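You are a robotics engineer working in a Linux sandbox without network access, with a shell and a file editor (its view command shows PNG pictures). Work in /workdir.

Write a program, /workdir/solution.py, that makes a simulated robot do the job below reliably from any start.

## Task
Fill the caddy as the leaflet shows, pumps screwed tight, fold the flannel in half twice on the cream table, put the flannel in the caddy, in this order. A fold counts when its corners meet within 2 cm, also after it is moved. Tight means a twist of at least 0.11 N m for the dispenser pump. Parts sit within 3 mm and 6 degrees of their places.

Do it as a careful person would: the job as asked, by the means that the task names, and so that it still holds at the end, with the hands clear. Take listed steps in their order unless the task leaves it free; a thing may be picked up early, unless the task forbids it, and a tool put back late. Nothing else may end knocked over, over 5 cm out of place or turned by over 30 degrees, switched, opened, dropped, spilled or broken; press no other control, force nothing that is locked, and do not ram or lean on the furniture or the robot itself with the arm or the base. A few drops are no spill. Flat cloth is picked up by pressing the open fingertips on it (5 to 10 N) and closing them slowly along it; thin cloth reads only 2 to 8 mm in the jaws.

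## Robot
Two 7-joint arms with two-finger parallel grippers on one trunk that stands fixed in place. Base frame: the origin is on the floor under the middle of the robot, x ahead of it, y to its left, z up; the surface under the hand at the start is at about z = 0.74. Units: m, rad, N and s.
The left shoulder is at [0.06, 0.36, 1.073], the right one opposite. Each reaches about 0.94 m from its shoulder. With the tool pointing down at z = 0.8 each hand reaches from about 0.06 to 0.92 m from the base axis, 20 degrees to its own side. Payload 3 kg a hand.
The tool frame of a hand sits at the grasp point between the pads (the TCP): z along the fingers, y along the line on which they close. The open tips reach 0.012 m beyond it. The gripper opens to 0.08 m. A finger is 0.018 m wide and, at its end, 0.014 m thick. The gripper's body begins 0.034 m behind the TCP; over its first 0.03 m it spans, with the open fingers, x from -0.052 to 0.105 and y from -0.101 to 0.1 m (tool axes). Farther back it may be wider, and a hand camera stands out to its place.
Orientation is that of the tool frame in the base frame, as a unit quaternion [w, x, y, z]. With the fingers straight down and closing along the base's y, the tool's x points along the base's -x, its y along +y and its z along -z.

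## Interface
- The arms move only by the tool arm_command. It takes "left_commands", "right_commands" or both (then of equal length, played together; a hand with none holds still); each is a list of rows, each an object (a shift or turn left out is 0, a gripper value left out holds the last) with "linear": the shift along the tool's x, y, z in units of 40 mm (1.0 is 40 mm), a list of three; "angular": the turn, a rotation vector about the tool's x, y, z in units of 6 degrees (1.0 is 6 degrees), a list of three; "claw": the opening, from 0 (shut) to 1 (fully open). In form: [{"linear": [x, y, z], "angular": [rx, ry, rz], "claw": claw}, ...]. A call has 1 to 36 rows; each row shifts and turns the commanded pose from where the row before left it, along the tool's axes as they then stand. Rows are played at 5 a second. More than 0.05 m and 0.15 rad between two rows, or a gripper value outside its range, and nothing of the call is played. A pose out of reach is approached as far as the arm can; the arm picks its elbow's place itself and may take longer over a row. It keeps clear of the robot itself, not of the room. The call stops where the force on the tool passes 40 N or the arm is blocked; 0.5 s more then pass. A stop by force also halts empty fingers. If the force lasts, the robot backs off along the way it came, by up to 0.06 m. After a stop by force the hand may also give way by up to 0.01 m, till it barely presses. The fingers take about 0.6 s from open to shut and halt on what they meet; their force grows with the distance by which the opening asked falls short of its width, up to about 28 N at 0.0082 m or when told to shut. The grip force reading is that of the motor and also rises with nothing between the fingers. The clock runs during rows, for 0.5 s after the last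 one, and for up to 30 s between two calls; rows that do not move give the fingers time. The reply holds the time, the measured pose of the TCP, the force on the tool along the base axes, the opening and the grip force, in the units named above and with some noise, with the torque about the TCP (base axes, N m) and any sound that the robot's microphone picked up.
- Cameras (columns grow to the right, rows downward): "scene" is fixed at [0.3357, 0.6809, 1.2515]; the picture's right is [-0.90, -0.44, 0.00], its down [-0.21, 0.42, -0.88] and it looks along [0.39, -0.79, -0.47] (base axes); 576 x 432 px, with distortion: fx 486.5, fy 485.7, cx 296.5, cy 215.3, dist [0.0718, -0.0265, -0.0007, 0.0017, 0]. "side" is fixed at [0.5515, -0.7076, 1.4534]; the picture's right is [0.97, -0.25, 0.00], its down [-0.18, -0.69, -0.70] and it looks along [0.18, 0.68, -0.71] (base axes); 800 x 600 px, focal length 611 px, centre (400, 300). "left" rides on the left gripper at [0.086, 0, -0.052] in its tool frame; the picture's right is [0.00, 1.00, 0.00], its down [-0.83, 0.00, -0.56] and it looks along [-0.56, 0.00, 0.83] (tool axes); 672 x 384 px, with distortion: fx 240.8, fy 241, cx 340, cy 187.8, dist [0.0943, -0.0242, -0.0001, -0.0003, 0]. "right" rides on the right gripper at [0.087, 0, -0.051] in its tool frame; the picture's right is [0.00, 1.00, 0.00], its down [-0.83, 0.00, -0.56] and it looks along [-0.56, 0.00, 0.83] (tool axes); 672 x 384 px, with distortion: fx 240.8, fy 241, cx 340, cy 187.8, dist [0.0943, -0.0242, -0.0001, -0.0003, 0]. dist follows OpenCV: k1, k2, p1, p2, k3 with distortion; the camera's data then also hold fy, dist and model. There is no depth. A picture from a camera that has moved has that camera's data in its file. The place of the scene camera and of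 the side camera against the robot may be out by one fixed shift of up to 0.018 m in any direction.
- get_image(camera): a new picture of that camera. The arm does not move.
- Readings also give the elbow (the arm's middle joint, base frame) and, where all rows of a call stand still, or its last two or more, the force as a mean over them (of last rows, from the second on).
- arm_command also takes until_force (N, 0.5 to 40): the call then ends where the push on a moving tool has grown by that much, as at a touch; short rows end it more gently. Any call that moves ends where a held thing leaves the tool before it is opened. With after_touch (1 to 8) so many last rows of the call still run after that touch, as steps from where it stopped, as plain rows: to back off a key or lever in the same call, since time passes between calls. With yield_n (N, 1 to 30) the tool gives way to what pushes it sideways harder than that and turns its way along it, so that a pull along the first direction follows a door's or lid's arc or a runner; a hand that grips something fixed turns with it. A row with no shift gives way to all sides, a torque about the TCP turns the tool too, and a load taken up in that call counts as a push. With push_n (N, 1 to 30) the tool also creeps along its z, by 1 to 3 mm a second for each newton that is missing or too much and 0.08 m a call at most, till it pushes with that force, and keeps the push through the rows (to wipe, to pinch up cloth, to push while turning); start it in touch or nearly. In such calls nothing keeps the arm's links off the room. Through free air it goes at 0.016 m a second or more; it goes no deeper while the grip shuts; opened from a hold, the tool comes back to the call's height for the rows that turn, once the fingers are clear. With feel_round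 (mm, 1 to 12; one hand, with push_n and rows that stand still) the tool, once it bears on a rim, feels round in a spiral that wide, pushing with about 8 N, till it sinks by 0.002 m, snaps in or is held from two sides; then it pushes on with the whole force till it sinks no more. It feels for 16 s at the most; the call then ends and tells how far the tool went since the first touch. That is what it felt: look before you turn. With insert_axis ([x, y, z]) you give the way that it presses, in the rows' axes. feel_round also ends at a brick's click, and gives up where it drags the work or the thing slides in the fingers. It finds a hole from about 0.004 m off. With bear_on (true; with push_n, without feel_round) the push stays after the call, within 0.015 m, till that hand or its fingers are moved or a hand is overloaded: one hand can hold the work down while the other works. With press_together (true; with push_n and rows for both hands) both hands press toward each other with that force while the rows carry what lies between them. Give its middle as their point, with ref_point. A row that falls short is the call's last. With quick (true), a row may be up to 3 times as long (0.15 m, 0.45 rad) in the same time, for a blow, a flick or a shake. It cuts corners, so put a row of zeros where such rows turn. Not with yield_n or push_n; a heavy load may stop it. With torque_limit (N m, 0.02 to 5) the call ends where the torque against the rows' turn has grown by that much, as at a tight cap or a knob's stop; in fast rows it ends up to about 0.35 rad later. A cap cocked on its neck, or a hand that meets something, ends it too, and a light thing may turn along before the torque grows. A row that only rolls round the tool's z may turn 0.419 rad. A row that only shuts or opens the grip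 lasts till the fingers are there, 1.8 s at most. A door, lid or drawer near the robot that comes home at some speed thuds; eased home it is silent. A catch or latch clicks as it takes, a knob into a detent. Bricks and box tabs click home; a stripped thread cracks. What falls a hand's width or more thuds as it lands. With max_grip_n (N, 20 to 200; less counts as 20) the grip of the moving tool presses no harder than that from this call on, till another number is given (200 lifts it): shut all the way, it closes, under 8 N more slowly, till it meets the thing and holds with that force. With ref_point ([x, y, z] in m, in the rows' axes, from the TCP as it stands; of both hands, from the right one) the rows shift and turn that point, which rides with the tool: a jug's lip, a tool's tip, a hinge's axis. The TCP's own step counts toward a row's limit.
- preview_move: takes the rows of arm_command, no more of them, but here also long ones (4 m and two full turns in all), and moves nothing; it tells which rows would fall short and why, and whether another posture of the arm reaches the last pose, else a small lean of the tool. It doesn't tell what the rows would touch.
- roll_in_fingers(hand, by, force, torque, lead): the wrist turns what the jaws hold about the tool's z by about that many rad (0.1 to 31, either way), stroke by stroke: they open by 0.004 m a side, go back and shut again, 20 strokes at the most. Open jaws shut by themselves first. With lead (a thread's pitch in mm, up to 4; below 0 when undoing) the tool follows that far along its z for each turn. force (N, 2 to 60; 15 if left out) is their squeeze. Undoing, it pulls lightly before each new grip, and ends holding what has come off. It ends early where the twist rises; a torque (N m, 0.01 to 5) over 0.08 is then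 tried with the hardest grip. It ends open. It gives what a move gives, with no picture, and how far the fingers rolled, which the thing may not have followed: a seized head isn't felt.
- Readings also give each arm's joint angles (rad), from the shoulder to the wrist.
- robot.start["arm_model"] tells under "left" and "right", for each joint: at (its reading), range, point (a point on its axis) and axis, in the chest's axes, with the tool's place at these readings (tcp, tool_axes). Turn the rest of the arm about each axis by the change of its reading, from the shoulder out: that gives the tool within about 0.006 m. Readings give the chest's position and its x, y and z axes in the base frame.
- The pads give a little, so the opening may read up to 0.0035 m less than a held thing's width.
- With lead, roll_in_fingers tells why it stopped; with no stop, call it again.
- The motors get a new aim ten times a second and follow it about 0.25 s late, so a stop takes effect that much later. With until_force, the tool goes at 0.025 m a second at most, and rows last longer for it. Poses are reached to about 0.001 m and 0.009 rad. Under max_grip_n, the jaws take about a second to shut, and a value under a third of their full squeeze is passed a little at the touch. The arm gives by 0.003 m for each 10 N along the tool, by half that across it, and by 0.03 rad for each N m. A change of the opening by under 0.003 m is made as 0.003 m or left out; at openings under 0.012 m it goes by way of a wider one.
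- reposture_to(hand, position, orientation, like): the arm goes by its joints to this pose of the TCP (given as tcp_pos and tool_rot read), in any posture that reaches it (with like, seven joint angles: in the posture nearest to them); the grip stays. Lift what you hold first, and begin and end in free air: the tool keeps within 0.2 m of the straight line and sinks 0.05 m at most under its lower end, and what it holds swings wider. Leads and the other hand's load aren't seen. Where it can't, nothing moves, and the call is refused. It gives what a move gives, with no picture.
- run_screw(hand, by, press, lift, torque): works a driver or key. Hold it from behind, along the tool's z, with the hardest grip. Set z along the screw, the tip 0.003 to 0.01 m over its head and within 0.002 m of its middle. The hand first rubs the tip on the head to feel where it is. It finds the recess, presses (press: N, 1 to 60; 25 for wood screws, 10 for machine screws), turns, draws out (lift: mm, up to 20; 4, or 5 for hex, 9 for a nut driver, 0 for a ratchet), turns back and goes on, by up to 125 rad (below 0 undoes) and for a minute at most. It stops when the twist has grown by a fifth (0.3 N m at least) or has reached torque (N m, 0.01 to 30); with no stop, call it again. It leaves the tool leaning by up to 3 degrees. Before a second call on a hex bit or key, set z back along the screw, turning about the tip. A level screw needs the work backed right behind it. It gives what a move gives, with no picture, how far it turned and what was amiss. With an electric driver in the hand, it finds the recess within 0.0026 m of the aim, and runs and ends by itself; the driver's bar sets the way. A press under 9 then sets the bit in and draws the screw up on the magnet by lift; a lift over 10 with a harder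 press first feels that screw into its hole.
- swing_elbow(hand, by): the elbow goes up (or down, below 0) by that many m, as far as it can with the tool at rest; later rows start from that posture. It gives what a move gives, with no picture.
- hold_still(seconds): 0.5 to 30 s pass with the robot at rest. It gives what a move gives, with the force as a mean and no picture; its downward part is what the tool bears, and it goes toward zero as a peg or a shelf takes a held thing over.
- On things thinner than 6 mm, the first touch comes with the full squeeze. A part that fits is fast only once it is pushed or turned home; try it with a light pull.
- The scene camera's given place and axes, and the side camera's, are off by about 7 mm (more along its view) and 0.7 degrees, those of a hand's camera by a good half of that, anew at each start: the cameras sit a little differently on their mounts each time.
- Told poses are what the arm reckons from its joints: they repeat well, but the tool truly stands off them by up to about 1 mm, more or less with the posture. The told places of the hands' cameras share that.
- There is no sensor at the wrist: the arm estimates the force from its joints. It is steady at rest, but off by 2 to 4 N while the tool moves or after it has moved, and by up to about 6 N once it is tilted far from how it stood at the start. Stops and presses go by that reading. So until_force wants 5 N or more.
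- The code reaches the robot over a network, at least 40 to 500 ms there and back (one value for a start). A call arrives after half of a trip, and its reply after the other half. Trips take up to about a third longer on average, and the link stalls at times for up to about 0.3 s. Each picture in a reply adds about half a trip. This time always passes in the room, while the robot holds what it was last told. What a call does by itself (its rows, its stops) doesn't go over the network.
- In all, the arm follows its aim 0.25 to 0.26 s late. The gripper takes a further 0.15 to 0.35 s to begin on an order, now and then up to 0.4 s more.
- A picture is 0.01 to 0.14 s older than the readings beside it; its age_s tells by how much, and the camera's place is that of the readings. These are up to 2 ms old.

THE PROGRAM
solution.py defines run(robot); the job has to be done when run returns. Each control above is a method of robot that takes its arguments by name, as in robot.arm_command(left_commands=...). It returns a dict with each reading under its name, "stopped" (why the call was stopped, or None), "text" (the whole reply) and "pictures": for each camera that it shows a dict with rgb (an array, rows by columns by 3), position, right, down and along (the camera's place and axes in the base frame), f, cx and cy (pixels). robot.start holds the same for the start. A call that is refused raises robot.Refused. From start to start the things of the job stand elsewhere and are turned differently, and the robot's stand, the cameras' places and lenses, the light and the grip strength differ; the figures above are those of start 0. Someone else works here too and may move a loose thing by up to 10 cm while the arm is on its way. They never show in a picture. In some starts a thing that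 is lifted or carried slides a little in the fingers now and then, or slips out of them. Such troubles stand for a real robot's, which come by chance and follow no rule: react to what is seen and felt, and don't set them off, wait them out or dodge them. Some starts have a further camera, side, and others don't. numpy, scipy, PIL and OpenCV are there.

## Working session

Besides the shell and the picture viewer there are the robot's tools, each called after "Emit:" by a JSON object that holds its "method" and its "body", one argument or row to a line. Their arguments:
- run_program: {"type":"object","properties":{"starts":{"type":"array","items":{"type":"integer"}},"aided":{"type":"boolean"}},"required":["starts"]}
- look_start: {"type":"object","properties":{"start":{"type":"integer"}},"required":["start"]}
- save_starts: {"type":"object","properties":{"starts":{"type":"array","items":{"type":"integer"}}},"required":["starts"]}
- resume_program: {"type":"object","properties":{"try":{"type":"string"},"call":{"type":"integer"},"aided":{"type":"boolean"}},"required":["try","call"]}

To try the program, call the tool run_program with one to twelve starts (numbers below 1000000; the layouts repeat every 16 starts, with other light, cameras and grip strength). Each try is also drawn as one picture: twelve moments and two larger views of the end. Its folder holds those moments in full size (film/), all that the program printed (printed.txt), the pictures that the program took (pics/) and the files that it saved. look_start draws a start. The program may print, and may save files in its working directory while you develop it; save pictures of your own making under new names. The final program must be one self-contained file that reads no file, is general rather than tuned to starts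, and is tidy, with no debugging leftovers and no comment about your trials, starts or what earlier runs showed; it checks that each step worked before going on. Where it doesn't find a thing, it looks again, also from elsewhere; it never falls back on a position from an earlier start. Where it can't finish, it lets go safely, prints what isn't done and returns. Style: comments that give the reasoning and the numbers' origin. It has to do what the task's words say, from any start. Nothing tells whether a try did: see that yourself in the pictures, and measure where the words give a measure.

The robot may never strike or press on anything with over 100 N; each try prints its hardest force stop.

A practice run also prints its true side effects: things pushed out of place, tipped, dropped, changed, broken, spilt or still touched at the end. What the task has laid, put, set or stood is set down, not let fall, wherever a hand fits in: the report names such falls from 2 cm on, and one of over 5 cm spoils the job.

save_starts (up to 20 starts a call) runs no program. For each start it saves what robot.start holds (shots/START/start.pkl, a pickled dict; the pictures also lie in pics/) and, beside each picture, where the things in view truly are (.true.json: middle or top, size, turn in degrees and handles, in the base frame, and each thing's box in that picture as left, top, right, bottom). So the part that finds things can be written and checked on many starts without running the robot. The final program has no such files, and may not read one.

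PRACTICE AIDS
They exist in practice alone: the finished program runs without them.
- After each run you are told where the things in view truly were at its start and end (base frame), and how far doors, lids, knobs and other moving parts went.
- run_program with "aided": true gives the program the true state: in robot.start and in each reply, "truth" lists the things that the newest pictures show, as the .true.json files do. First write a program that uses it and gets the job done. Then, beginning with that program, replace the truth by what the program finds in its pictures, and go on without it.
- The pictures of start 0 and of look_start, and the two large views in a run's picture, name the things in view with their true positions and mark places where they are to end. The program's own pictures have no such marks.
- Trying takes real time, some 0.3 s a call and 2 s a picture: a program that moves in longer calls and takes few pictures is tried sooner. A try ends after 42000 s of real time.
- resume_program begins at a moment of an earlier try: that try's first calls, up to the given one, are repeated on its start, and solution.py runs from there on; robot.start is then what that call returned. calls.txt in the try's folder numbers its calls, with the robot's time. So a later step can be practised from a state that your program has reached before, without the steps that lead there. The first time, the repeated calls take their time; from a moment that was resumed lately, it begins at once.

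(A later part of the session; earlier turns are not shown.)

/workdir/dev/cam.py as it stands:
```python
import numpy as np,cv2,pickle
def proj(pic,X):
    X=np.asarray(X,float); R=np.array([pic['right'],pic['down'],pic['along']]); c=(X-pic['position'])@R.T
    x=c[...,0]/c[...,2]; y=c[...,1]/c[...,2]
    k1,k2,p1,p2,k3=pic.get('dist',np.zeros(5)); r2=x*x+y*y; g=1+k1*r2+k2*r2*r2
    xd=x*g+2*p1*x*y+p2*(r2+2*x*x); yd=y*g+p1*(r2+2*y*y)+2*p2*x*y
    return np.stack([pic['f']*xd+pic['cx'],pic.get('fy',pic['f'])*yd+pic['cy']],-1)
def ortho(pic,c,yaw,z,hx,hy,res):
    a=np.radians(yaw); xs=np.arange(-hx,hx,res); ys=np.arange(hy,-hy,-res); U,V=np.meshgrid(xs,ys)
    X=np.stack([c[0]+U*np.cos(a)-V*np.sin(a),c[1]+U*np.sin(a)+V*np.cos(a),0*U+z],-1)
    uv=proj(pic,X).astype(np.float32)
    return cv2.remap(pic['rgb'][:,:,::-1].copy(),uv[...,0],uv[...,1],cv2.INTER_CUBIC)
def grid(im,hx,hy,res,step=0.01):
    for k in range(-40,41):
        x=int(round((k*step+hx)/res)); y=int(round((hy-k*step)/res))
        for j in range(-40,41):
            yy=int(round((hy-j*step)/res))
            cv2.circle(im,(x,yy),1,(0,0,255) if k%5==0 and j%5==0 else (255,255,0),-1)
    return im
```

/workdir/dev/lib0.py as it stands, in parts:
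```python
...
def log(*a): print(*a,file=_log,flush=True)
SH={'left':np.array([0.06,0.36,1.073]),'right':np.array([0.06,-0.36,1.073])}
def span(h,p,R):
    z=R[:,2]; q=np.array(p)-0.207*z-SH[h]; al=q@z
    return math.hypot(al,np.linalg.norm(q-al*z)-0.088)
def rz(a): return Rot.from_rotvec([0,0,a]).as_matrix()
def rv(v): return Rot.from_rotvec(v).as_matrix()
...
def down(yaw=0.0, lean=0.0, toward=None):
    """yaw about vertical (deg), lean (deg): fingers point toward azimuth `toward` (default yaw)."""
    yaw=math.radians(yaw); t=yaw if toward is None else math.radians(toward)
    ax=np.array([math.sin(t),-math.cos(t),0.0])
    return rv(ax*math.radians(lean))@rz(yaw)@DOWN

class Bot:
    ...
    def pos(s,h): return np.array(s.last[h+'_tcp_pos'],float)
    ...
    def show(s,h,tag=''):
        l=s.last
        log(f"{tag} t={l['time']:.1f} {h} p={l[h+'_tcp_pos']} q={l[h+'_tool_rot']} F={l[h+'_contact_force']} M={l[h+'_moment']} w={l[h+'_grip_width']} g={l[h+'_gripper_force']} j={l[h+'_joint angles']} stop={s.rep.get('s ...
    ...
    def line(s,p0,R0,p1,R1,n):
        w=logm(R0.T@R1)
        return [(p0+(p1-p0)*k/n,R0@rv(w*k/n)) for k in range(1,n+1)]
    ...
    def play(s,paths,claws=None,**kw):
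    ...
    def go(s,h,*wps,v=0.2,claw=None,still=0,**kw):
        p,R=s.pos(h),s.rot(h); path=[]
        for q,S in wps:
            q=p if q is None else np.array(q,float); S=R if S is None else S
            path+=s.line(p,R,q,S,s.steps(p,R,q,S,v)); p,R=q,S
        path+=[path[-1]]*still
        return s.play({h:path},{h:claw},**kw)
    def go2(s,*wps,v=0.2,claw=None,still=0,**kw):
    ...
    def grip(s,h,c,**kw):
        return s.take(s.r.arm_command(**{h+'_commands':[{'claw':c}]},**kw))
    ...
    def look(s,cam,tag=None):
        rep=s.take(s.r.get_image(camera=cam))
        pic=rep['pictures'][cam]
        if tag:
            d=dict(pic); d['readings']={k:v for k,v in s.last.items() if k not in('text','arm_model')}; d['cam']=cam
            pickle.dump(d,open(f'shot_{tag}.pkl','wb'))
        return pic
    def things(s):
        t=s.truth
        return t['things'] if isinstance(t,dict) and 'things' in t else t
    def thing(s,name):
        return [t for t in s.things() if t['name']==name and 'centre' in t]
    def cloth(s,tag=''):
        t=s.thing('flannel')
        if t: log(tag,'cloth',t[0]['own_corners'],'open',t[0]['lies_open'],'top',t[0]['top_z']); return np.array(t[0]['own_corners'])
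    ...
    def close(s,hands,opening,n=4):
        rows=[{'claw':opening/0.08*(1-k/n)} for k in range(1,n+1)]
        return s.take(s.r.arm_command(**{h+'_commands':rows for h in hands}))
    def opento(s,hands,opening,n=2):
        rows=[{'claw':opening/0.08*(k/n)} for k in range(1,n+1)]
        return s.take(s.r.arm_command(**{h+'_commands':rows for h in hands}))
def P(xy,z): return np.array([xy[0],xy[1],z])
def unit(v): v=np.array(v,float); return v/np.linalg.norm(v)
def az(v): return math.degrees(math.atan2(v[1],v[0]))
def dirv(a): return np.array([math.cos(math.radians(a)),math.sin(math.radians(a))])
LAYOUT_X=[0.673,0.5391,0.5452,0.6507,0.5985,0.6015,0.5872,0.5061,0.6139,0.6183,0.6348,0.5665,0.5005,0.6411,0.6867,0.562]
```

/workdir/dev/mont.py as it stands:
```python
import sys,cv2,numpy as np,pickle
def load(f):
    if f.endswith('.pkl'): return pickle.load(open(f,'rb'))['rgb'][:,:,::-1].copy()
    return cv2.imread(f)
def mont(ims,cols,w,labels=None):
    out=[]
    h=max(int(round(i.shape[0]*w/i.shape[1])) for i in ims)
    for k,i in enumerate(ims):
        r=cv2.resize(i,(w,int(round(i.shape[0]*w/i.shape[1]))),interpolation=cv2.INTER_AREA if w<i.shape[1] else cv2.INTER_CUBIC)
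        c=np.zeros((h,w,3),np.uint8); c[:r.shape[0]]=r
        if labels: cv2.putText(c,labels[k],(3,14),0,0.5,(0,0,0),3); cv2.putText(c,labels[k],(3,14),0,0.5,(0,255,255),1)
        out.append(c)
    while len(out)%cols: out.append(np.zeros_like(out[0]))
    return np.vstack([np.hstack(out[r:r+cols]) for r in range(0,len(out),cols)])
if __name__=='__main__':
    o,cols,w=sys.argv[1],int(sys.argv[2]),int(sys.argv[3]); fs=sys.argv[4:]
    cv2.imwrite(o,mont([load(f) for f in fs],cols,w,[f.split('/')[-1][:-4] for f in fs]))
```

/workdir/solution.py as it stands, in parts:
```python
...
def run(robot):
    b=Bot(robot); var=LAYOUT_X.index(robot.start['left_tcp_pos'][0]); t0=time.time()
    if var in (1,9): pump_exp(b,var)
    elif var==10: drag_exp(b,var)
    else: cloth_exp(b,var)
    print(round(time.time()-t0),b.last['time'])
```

View /workdir/v/a.png

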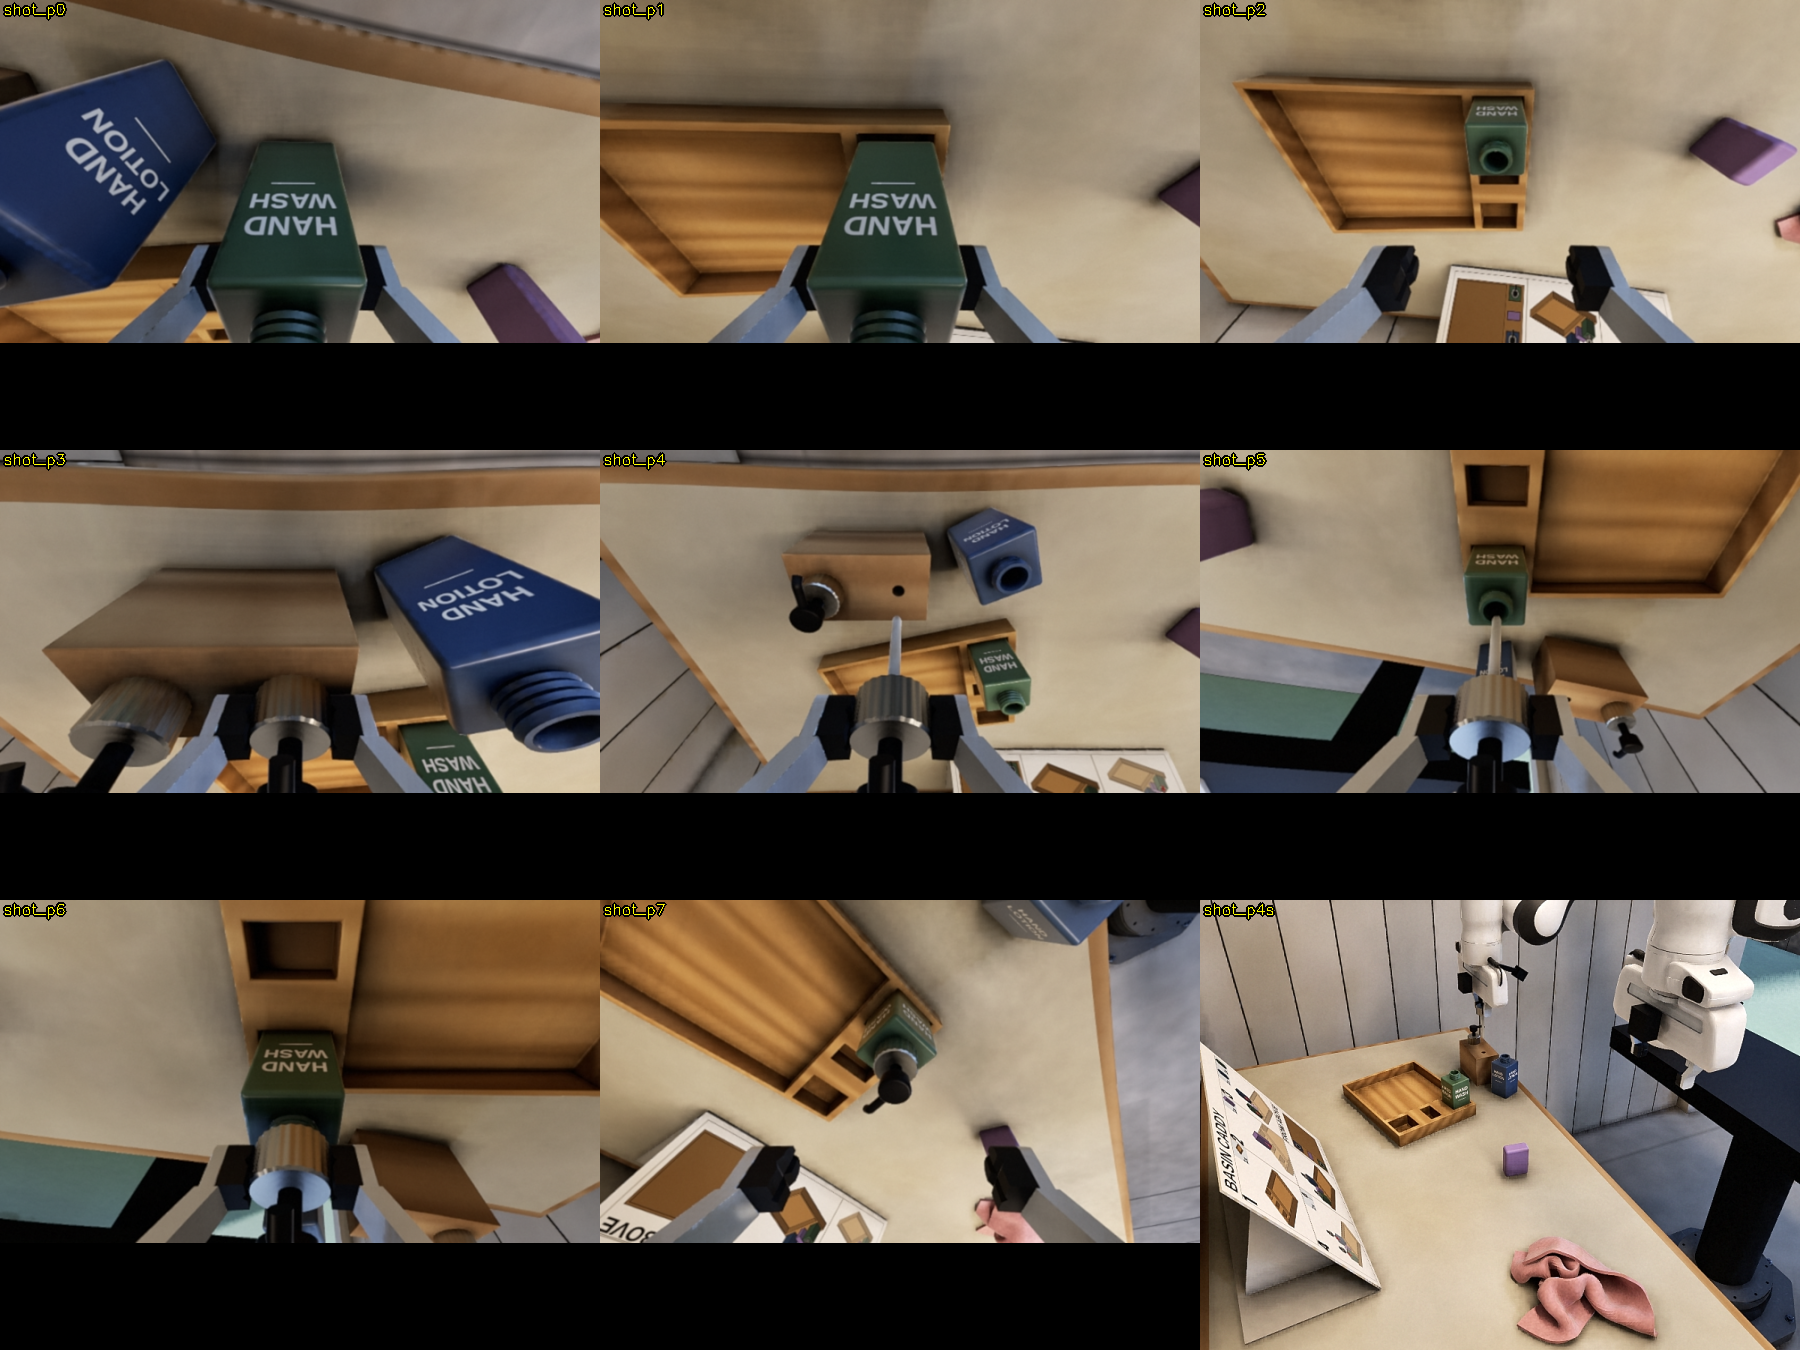

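```bash
cd /workdir; python3 dev/mont.py v/a.png 3 560 runs/006_start11/shot_{b_kite2,c_l,c_r,d_l,d_s,e_l,e_r,f_l,g_l}.pkl; grep -E "cloth" runs/006_start11/log.txt | cut -c1-200 | tail -5; grep -E "cloth" runs/006_start0/log.txt | cut -c1-200 | tail -5
```

```text
kite cloth [[0.665, 0.106, 0.743], [0.837, 0.115, 0.743], [0.655, 0.099, 0.749], [0.604, 0.345, 0.75]] open 0.46 top 0.771
hang cloth [[0.523, 0.266, 0.776], [0.617, 0.059, 0.754], [0.598, 0.066, 0.996], [0.587, 0.319, 0.995]] open 0.13 top 1.017
half cloth [[0.59, 0.326, 0.743], [0.609, 0.057, 0.743], [0.752, 0.068, 0.841], [0.743, 0.321, 0.832]] open 0.61 top 0.858
placed cloth [[0.582, 0.322, 0.743], [0.612, 0.056, 0.743], [0.625, 0.071, 0.751], [0.598, 0.32, 0.751]] open 0.45 top 0.774
fold1 cloth [[0.6, 0.326, 0.743], [0.629, 0.055, 0.743], [0.613, 0.066, 0.743], [0.6, 0.326, 0.754]] open 0.49 top 0.774
kite cloth [[0.713, 0.15, 0.743], [0.831, 0.109, 0.754], [0.633, 0.11, 0.75], [0.595, 0.347, 0.75]] open 0.47 top 0.787
hang cloth [[0.56, 0.312, 0.749], [0.64, 0.06, 0.743], [0.6, 0.065, 0.992], [0.598, 0.314, 1.007]] open 0.16 top 1.009
half cloth [[0.559, 0.308, 0.743], [0.644, 0.066, 0.743], [0.755, 0.065, 0.834], [0.748, 0.317, 0.849]] open 0.61 top 0.853
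placed cloth [[0.535, 0.286, 0.742], [0.661, 0.079, 0.741], [0.656, 0.075, 0.747], [0.571, 0.309, 0.763]] open 0.41 top 0.77
fold1 cloth [[0.543, 0.289, 0.74], [0.672, 0.084, 0.743], [0.654, 0.067, 0.765], [0.561, 0.306, 0.755]] open 0.43 top 0.766
```

View /workdir/v/a.png

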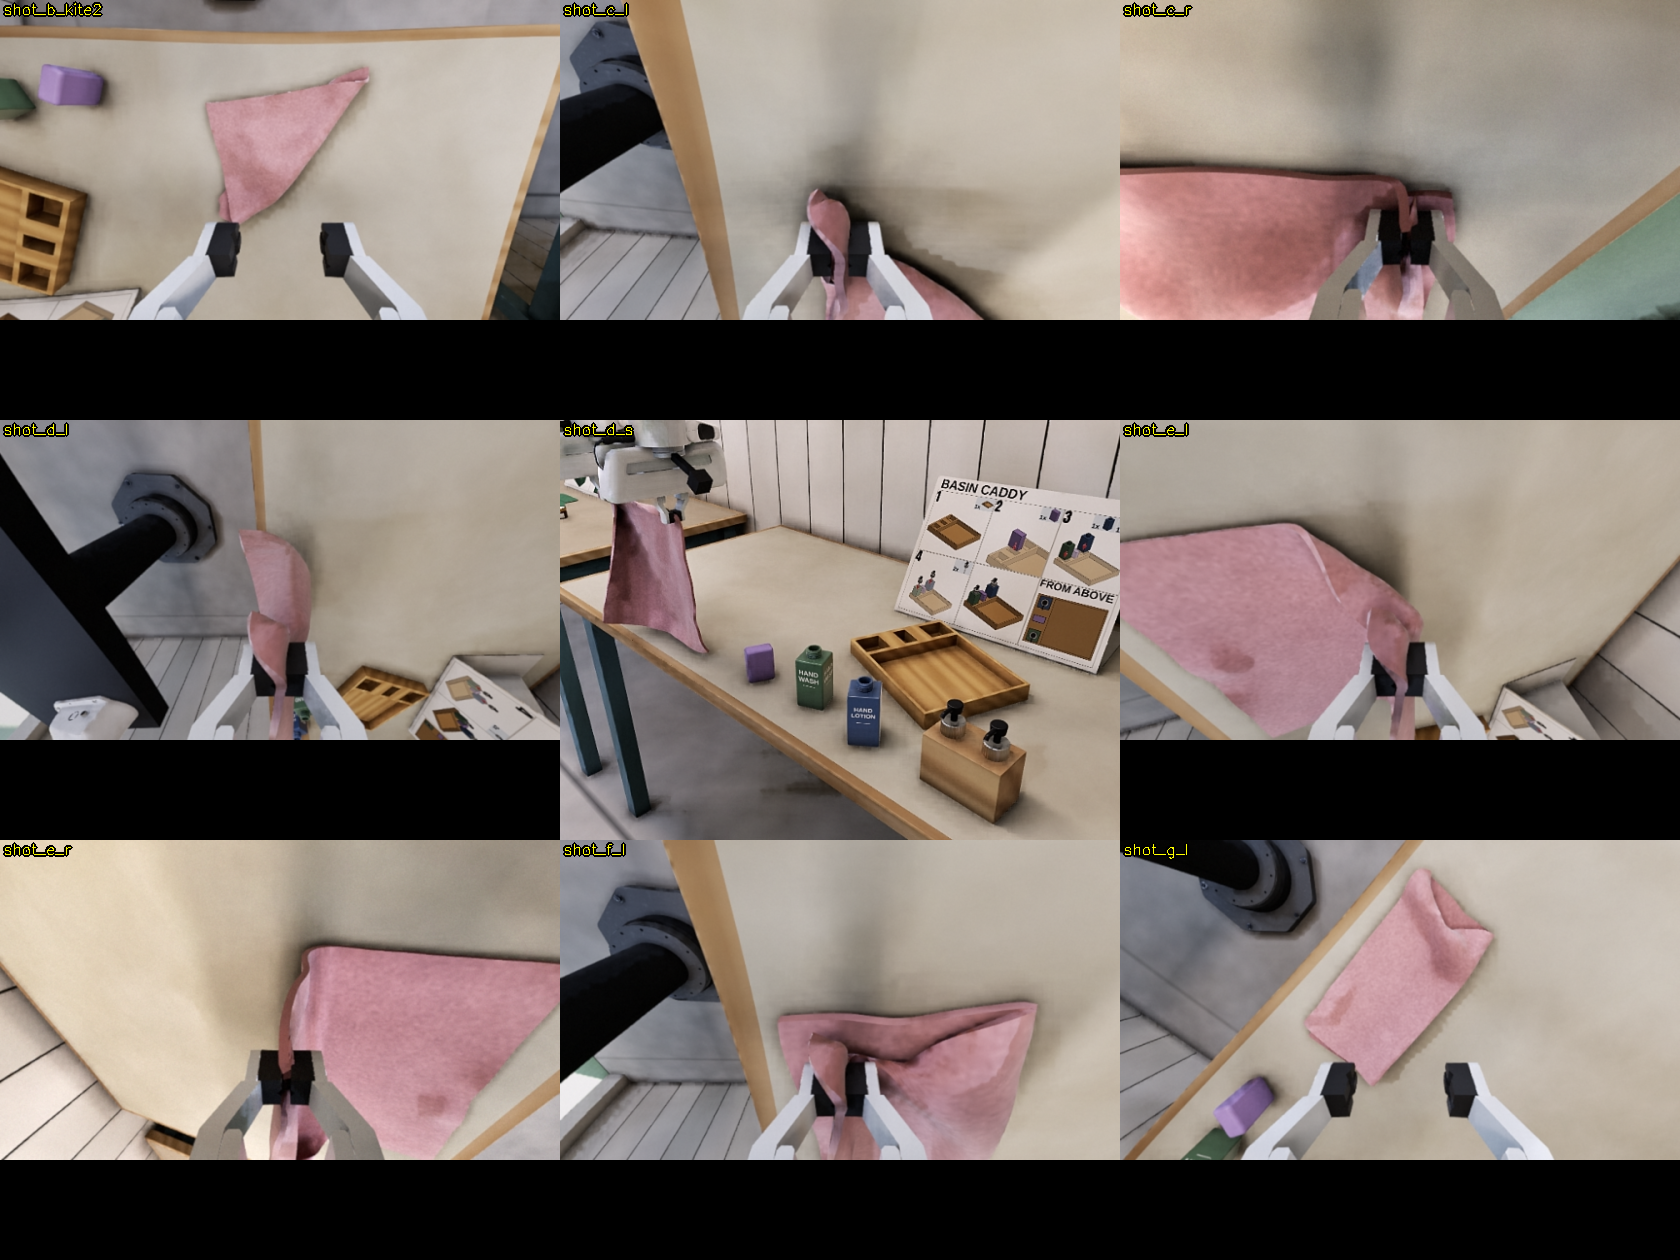

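```bash
cd /workdir; cat > /tmp/a.py <<'E'
import sys; sys.path.insert(0,'dev')
import pickle,cv2,numpy as np,glob
from cam import *
ims=[]
for s in (0,2,3):
    st=pickle.load(open(f'shots/{s}/start.pkl','rb')); pic=st['pictures']['left']
    im=ortho(pic,(0.765,0.273),-90,0.745,0.17,0.17,0.0006)
    for n,c in zip('ABCD',[[0.864, 0.297], [0.808, 0.173], [0.818, 0.22], [0.692, 0.39]]):
        u=int((-(c[1]-0.273)+0.17)/0.0006); v=int((0.17-(c[0]-0.765))/0.0006); cv2.putText(im,n,(u,v),0,0.6,(255,0,0),2)
    ims.append(im); print(pic['position'])
cv2.imwrite('v/a.png',np.hstack(ims))
E
python3 /tmp/a.py; ls runs/00[2-5]*/*.pkl | head -30
```

```text
[0.5871 0.1839 1.071 ]
[0.4588 0.2146 1.1142]
[0.5643 0.2099 1.107 ]
runs/002_start0/shot_v0.pkl
runs/002_start0/shot_v1.pkl
runs/002_start0/shot_v2.pkl
runs/002_start0/shot_v3.pkl
runs/002_start0/shot_v4.pkl
runs/002_start0/shot_v5.pkl
runs/002_start0/shot_v6.pkl
runs/002_start0/shot_v7.pkl
runs/003_start1/shot_a0.pkl
runs/003_start1/shot_a1.pkl
runs/003_start1/shot_a2.pkl
runs/003_start1/shot_a3.pkl
runs/003_start1/shot_a4.pkl
runs/003_start1/shot_a5.pkl
runs/003_start1/shot_a6.pkl
runs/003_start1/shot_a7.pkl
runs/003_start1/shot_a8.pkl
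runs/003_start1/shot_b120.pkl
runs/003_start1/shot_b60.pkl
runs/004_start0/shot_d.pkl
runs/004_start0/shot_e.pkl
runs/004_start0/shot_h.pkl
runs/004_start0/shot_s.pkl
runs/004_start1/shot_d.pkl
runs/004_start1/shot_e.pkl
runs/004_start1/shot_h.pkl
runs/004_start1/shot_s.pkl
runs/004_start2/shot_d.pkl
runs/004_start2/shot_e.pkl
runs/004_start2/shot_h.pkl
```

View /workdir/v/a.png

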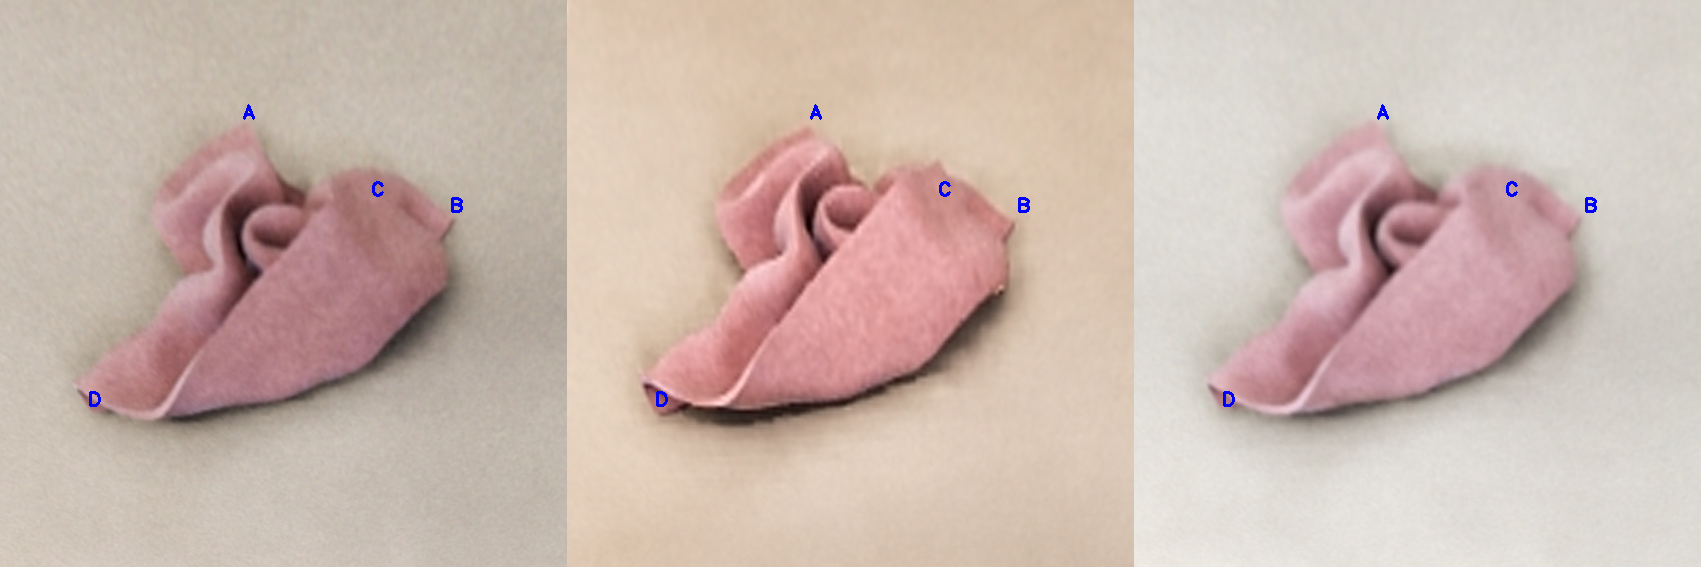

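```bash
cd /workdir; python3 - <<'E'
import json,numpy as np,math
for s in range(16):
    T={}
    for c in ('side','scene','right','left'):
        try: d=json.load(open(f'shots/{s}/pics/000_{c}.true.json'))
        except: continue
        for t in d['things']:
            if 'centre' in t: T.setdefault(t['name'],t)
    c=T['caddy']; a=math.radians(c['yaw']); ym=c['centre'][1]+0.13*abs(math.sin(a))+0.098*abs(math.cos(a))
    f=lambda n:(T[n]['centre'][0],T[n]['centre'][1],T[n]['yaw'])
    print(s,'cad',f('caddy'),'ymax %.2f'%ym,'soap',f('soap bar'),'gr',f('hand wash bottle'),'bl',f('hand lotion bottle'),'ho',f('pump holder'))
E
```

```text
0 cad (0.823, -0.261, -95.0) ymax -0.12 soap (0.634, -0.119, -3.0) gr (0.597, -0.214, -89.0) bl (0.65, -0.313, -86.0) ho (0.648, -0.416, -90.0)
1 cad (0.837, -0.288, -62.0) ymax -0.13 soap (0.639, -0.087, 14.0) gr (0.614, -0.2, -79.0) bl (0.643, -0.324, -70.0) ho (0.631, -0.434, -101.0)
2 cad (0.829, -0.226, -111.0) ymax -0.07 soap (0.667, -0.001, 22.0) gr (0.649, -0.221, -93.0) bl (0.616, -0.29, -80.0) ho (0.653, -0.473, -111.0)
3 cad (0.831, -0.213, -93.0) ymax -0.08 soap (0.654, -0.003, 16.0) gr (0.656, -0.208, -117.0) bl (0.664, -0.309, -105.0) ho (0.664, -0.479, -122.0)
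4 cad (0.851, -0.329, -92.0) ymax -0.20 soap (0.705, -0.157, 8.0) gr (0.633, -0.181, -79.0) bl (0.636, -0.295, -102.0) ho (0.636, -0.457, -108.0)
5 cad (0.816, -0.211, -87.0) ymax -0.08 soap (0.597, -0.13, 3.0) gr (0.613, -0.192, -92.0) bl (0.647, -0.305, -75.0) ho (0.667, -0.43, -122.0)
6 cad (0.826, -0.237, -108.0) ymax -0.08 soap (0.604, -0.095, 28.0) gr (0.612, -0.203, -68.0) bl (0.608, -0.318, -85.0) ho (0.723, -0.502, -97.0)
7 cad (0.822, -0.213, -98.0) ymax -0.07 soap (0.636, -0.024, 32.0) gr (0.655, -0.182, -87.0) bl (0.608, -0.307, -91.0) ho (0.632, -0.433, -98.0)
8 cad (0.852, -0.306, -106.0) ymax -0.15 soap (0.721, -0.101, 0.0) gr (0.65, -0.189, -106.0) bl (0.673, -0.277, -104.0) ho (0.662, -0.48, -90.0)
9 cad (0.839, -0.325, -75.0) ymax -0.17 soap (0.719, -0.009, -9.0) gr (0.636, -0.204, -79.0) bl (0.614, -0.285, -64.0) ho (0.634, -0.393, -90.0)
10 cad (0.791, -0.174, -97.0) ymax -0.03 soap (0.634, -0.068, -27.0) gr (0.631, -0.204, -83.0) bl (0.622, -0.326, -71.0) ho (0.625, -0.435, -103.0)
11 cad (0.851, -0.273, -112.0) ymax -0.12 soap (0.637, -0.066, -25.0) gr (0.655, -0.184, -67.0) bl (0.64, -0.303, -53.0) ho (0.654, -0.469, -91.0)Traceback (most recent call last):
  File "<stdin>", line 11, in <module>
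  File "<stdin>", line 10, in <lambda>
KeyError: 'pump holder'
```

```bash
cd /workdir; cat > dev/e6.py <<'E'
Z=0.7535
AX=np.array([-0.56,0,0.83]); AX/=np.linalg.norm(AX); CAM=np.array([0.086,0,-0.052])
def view(target,yaw,tilt,dist,roll=0):
    R=down(yaw,tilt-34); a=R@AX; R=rv(a*math.radians(roll))@R
    return (np.array(target)-dist*a-R@CAM,R)
def fit(h,p,yaw,toward=None):
    t=az(np.array(p)-SH[h]) if toward is None else toward
    for l in range(0,46,2):
        if span(h,p,down(yaw,l,t))<0.698: break
    return (np.array(p,float),down(yaw,l,t))
def zt(R): return 0.74+0.012*-R[2,2]+0.009*abs(R[2,0])+0.0015
def top(b,tag,both=False):
    b.go2([(b.pos('left')*[1,1,0]+[0,0,max(b.pos('left')[2],0.88)],None),(b.pos('right')*[1,1,0]+[0,0,max(b.pos('right')[2],0.88)],None)],[view([0.72,0.13,0.74],-30,15,0.3),([0.62,-0.17,0.98],down(50))],v=0.24)
    b.look('left',tag); 
    if both: b.look('right',tag+'r')
    return b.cloth(tag)
def survey(b):
    b.go2([([0.55,0.3,1.05],down(0)),view([0.75,-0.28,0.74],0,15,0.38)],still=1,v=0.24); b.look('right','s0'); b.look('side')
    c=b.thing('caddy')[0]['centre']
    pickle.dump(b.things(),open('truth.pkl','wb'))
    for k,y in enumerate((0,70,-70)):
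        b.go('right',view(c,y,30,0.28),still=1,v=0.24); b.look('right',f's{k+1}')
    b.go('right',view([0.64,-0.17,0.78],0,20,0.25),still=1,v=0.24); b.look('right','s4')
    b.go('right',view([0.64,-0.40,0.78],0,20,0.25),still=1,v=0.24); b.look('right','s5')
    for n,dst in (('soap bar',(0.61,-0.6)),('hand wash bottle',(0.7,-0.61))):
        t=b.thing(n)[0]; g=t['centre'][:2]; a=t['yaw'] if n[0]=='s' else t['yaw']+90; z=0.785 if n[0]=='s' else 0.812
        if n[0]=='s' and np.linalg.norm(np.array(g)-b.thing('hand wash bottle')[0]['centre'][:2])<0.16: a+=90; z=0.795
        b.go('right',(P(g,0.93),down(a)),(P(g,z),None),claw=1,v=0.24); b.grip('right',0); b.look('right','h_'+n[0])
        b.go('right',(P(g,0.97),None),(P(dst,0.97),down(0)),(P(dst,z+0.002),None),v=0.24,still=1); b.grip('right',1); b.go('right',(P(dst,0.97),None),v=0.24)
    for k,r in enumerate((0,45,-45)):
        b.go('left',view(c,-50,50,0.44,r),still=1,v=0.24); b.look('left',f'sl{k}')
    b.go2([view([0.765,0.273,0.75],0,5,0.28),([0.62,-0.17,0.98],down(50))],still=1,v=0.24); b.look('left','heap')
def pinch1(b,h,g,yaw,op=0.04,dz=0,toward=None):
    p,R=fit(h,P(g,0.753),yaw,toward); z=zt(R)+dz
    b.go(h,fit(h,P(g,0.82),yaw,toward),(P(g,z+0.012),R),(P(g,z),R),claw=op/0.08,still=1); b.show(h,'down'); b.close([h],op,3); b.show(h,'pinch')
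def bring(b,m):
    h='left'
    if m[0]=='A':
        pinch1(b,h,(0.846,0.300),-10,toward=-5)
        if m=='A1': b.go(h,fit(h,[0.84,0.27,0.80],-20),fit(h,[0.80,0.12,0.80],-60),fit(h,[0.70,0.0,0.77],-90),fit(h,[0.68,-0.02,0.758],-90),v=0.15)
        if m=='A2': b.go(h,fit(h,[0.82,0.28,0.87],-20),fit(h,[0.73,0.15,0.88],-70),fit(h,[0.67,0.02,0.78],-90),fit(h,[0.66,0.0,0.758],-90),v=0.15)
        if m=='A3': b.go(h,fit(h,[0.86,0.26,0.77],-30),fit(h,[0.84,0.12,0.77],-70),fit(h,[0.76,0.0,0.765],-100),fit(h,[0.72,-0.03,0.758],-105),v=0.15)
    if m=='D1':
        pinch1(b,h,(0.706,0.373),-50)
        b.go(h,([0.66,0.39,0.765],down(-30)),([0.60,0.32,0.765],down(30)),([0.60,0.2,0.765],down(80)),([0.63,0.0,0.758],down(100)),v=0.15)
    if m=='M1':
        pinch1(b,h,(0.755,0.225),0,0.06,0.004)
        b.go(h,([0.73,0.17,0.765],down(-25)),([0.65,0.0,0.762],down(-70)),v=0.12)
    if m=='S1':
        R=down(-40); b.go(h,([0.765,0.26,0.83],R),claw=1); b.go(h,([0.765,0.26,0.75],R),v=0.025,until_force=6); b.show(h,'press')
        b.go(h,(P((0.70,0.08),b.pos(h)[2]),down(-105)),v=0.1); b.show(h,'slid')
    else: b.opento([h],0.05,1)
def spread(b,c):
    m=np.array(b.thing('flannel')[0]['centre'][:2]); L,Rr=sorted([c[0,:2],c[3,:2]],key=lambda p:-p[1])
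    dl=unit(unit(m-L)+unit(Rr-L)); dr=unit(unit(m-Rr)+unit(L-Rr)); gl=L+0.02*dl; gr=Rr+0.02*dr
    al=az(dl); ar=az(dr); al=al-360 if al>90 else al; ar=ar+360 if ar<-90 else ar
    if al<-140: al+=180
    if ar>140: ar-=180
    (pl,RL),(pr,RR)=fit('left',P(gl,0.753),al,al if abs(al)<60 else None),fit('right',P(gr,0.753),ar,None)
    log('spread',gl,al,gr,ar)
    b.go2([(P(gl,0.83),RL),(P(gr,0.83),RR)],[(P(gl,0.767),RL),(P(gr,0.767),RR)],[(P(gl,zt(RL)),RL),(P(gr,zt(RR)),RR)],claw=0.5,still=1); b.show('left'); b.show('right')
    b.close(['left','right'],0.04,3); b.show('left'); b.show('right')
    half=0.108
    b.go2([(P(gl,0.88),None),(P(gr,0.88),None)],both(0.58,1.03,half),v=0.2,still=1); b.cloth('hang1'); b.show('left'); b.show('right')
    b.go2(both(0.60,0.99,half),both(0.80,0.79,half,32),both(0.81,0.77,half,32),v=0.15); b.show('left'); b.show('right')
    b.opento(['left','right'],0.04,1)
YC=0.085
def both(x,z,half,lean=0): return [([x,YC+half,z],down(-90,lean,-10)),([x,YC-half,z],down(90,lean,10))]
def fold1(b,c,var):
    o=np.argsort(c[:,0]); near=sorted(o[:2],key=lambda i:-c[i,1]); L,Rr=c[near[0],:2],c[near[1],:2]
    v=unit(L-Rr); u=np.array([v[1],-v[0]]); a=az(u); op=0.03; side=0.014; ins=op/2-0.002
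    if var['side']==2: side=0.025
    pl=L+u*ins-v*side; pr=Rr+u*ins+v*side; RL,RR=down(a-90),down(a+90); half=np.linalg.norm(pl-pr)/2; log('edge',np.linalg.norm(L-Rr),a)
    b.go2([(P(pl,0.82),RL),(P(pr,0.82),RR)],[(P(pl,0.765),RL),(P(pr,0.765),RR)],[(P(pl,Z),RL),(P(pr,Z),RR)],claw=op/0.08,still=1)
    b.close(['left','right'],op,3); b.show('left'); b.show('right'); b.look('left','p_l')
    b.go2([(P(pl,0.88),None),(P(pr,0.88),None)],both(0.59,1.03,half),v=0.2,still=2); b.cloth('hang2')
    if var['edge']: b.go2(both(0.53,1.02,half),both(0.53,0.95,half),both(0.62,0.90,half),both(0.80,0.835,half,30),v=0.15,still=1)
    else: b.go2(both(0.60,0.995,half),both(0.80,0.835,half,30),v=0.13,still=1)
    b.look('left','half_l'); c=b.cloth('half')
    kb=[i for i in range(4) if i not in near]; Ln,Rn=sorted([c[i,:2] for i in kb],key=lambda p:-p[1])
    def at(d,z,lean=0):
        v=unit(Ln-Rn); u=np.array([v[1],-v[0]]); a=az(u); mid=(Ln+Rn)/2
        return [(P(mid+u*d+v*half,z),down(a-90,lean,a)),(P(mid+u*d-v*half,z),down(a+90,lean,a))]
    e=var['lean']
    if var['arc']: b.go2(at(0.14,0.86,30),at(0.09,0.85,30),at(0.055,0.82,(30+e)/2),at(0.035,0.79,e),v=0.12,still=1)
    else: b.go2(at(0.12,0.825,25),at(0.04,0.785,e),v=0.12,still=1)
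    b.look('left','near_l'); c=b.cloth('near'); Ln,Rn=sorted([c[i,:2] for i in kb],key=lambda p:-p[1])
    b.go2(at(0.024,0.763,e),v=0.08,still=1); b.cloth('placed')
    b.opento(['left','right'],0.04,2); b.cloth('opened')
    return near,kb
def fold2(b,c,var):
    o=np.argsort(-c[:,1]); L=c[o[:2],:2].mean(0); Rr=c[o[2:],:2].mean(0); v=unit(L-Rr); u=np.array([v[1],-v[0]]); a=az(u)
    op=var['op2']; d=var['d2']; ins=op/2-0.006; g=L+u*d-v*ins; h='left'
    R=down(a); Rp=down(a)@rv([math.radians(var['roll2']),0,0])
    zz=0.7535+abs(math.sin(math.radians(var['roll2'])))*(op/2+0.007)+var['dz2']
    b.go(h,(P(g,0.82),Rp),(P(g,zz+0.012),Rp),(P(g,zz),Rp),claw=op/0.08,still=1); b.show(h,'down2')
    n=3; b.play({h:b.line(b.pos(h),Rp,P(g,0.754+var['dz2']),R,n)},{h:[op/0.08*(1-k/n) for k in range(1,n+1)]}); b.show(h,'pinch2'); b.look(h,'q_l')
    e=Rr+u*d+v*(op-0.012); mid=(g+e)/2; r=np.linalg.norm(g-e)/2
    wps=[(P(mid+v*r*math.cos(t),0.76+0.9*r*math.sin(t)+0.012*t/math.pi),down(a,20*math.sin(t),a+90)) for t in np.radians([30,60,90,120,150])]
    b.go(h,*wps,v=0.12); c=b.cloth('arc2'); b.look(h,'r_l')
    o2=o[2:]; Rr=c[o2,:2].mean(0); e=Rr+u*d+v*(op-0.012)
    b.go(h,(P(e,0.773),R),v=0.08,still=1); b.cloth('placed2'); b.opento([h],op+0.01,2)
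def carry(b,c,var):
    h='right'; k=c[:,:2].mean(0); m=np.array(b.thing('flannel')[0]['centre'][:2]); d=unit(m-k); a=az(d); mode=var['carry']
    if mode=='straddle': g=k+0.028*d; yaw=a; op=0.08
    if mode=='along': g=k+0.022*d; yaw=a-90; op=0.07
    if mode=='edge': u=dirv(a-45); w=dirv(a+45); g=k+0.022*w+0.024*u; yaw=a+45; op=0.065
    if mode=='deep': g=k+0.04*d; yaw=a; op=0.08
    b.go2([([0.6,0.3,1.0],down(0)),(P(g,0.85),down(yaw))]); b.go(h,(P(g,0.78),None),claw=op/0.08); b.go(h,(P(g,0.754),None),v=0.025,until_force=12); b.show(h,'down3')
    b.close([h],op,4); b.show(h,'pinch3'); b.look(h,'t_r')
    cad=b.thing('caddy')[0]; Rc=rz(math.radians(cad['yaw']))[:2,:2]; tc=np.array(cad['centre'][:2])+Rc@[0.036,0]
    rot=cad['yaw']+135-a; gt=tc+rz(math.radians(rot))[:2,:2]@(g-m); dd=dirv(a+rot)
    b.go(h,(P(g+0.05*d,0.86),None),(P(g+0.06*d,0.97),None),(P(gt+0.08*dd,0.97),fit(h,P(gt+0.08*dd,0.97),yaw+rot)[1]),v=0.15,still=1); b.cloth('carried'); b.look('side','t_s'); b.look(h,'u_r')
    b.go(h,fit(h,P(gt+0.09*dd,0.89),yaw+rot),fit(h,P(gt+0.03*dd,0.81),yaw+rot),fit(h,P(gt,0.766),yaw+rot),v=0.1,still=1); b.cloth('laid'); b.opento([h],op,3)
    b.go(h,(b.pos(h)+[0,0,0.16],None),view(P(tc,0.75),0,20,0.26)); b.look(h,'end_r'); return b.cloth('end')
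def gaps(c): return np.round(sorted(np.linalg.norm(c[i]-c[j])*1000 for i in range(4) for j in range(i))).astype(int).tolist()
def run(robot):
    b=Bot(robot); lay=LAYOUT_X.index(robot.start['left_tcp_pos'][0]); t0=time.time()
    k=[0,1,3,4,5,6,8,9,11,13,14,15].index(lay)
    var=dict(bring=['A1','A2','A3','D1','M1','S1'][k%6],side=1+(k//3)%2,edge=k%2,arc=(k//2)%2,lean=[0,15][k//6],
             op2=[0.04,0.05][k%2],d2=[0.06,0.04,0.06][k%3],roll2=[0,-9][(k//2)%2],dz2=0.001,carry=['straddle','along','edge','deep'][(k+k//4)%4])
    log(var)
    try:
        survey(b); log('T',b.last['time'])
        bring(b,var['bring']); c=top(b,'brought')
        spread(b,c); c=top(b,'spread',True)
        fold1(b,c,var); c=top(b,'fold1',True); print(gaps(c)[:2],end=' ')
        fold2(b,c,var); c=top(b,'fold2',True); print(gaps(c)[-1],end=' ')
        c=carry(b,c,var); print(gaps(c)[-1],end=' ')
    except Exception as e:
        import traceback; log(traceback.format_exc()); print('EXC',str(e)[:80])
    print(round(time.time()-t0),b.last['time'])
E
cat dev/lib0.py dev/e6.py > solution.py; python3 -c "import ast;ast.parse(open('solution.py').read())"; python3 -c "
import sys; sys.path.insert(0,'.')
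import os; os.chdir('/tmp'); exec(open('/workdir/solution.py').read())
R=down(0)@rv([math.radians(-9),0,0]); print(R[:,1])
for y in (0,70,-70): p,R=view([0.85,-0.21,0.755],y,30,0.28); print(p,span('right',p,R))
for r in (0,45,-45): p,R=view([0.85,-0.33,0.755],-50,50,0.44,r); print(p,span('left',p,R))
for h,(p,R) in zip(('left','right'),both(0.81,0.77,0.108,32)): print(span(h,p,R))
for h,(p,R) in zip(('left','right'),both(0.80,0.835,0.12,30)): print(span(h,p,R))
print(view([0.72,0.13,0.74],-30,15,0.3)[0])
"
```

```text
[0.         0.98768834 0.15643447]
[ 0.79213146 -0.21        0.93959642] 0.6783257183331627
[ 0.83020779 -0.26437864  0.93959642] 0.6989854954667342
[ 0.83020779 -0.15562136  0.93959642] 0.7141049484219647
[ 0.69566998 -0.14607665  1.01150167] 0.6815091720366668
[ 0.66770037 -0.15917441  1.00203062] 0.6346629437595575
[ 0.71342564 -0.12080636  1.00203062] 0.679639681597694
0.6094977133037952
0.6631742823416295
0.5854695510266317
0.6389542748683456
[0.70848312 0.13664928 0.95260176]
```

```bash
cd /workdir; sed -i 's/roll2=\[0,-9\]/roll2=[0,9]/' dev/e6.py; cat dev/lib0.py dev/e6.py > solution.py
```

```text
(no output)
```

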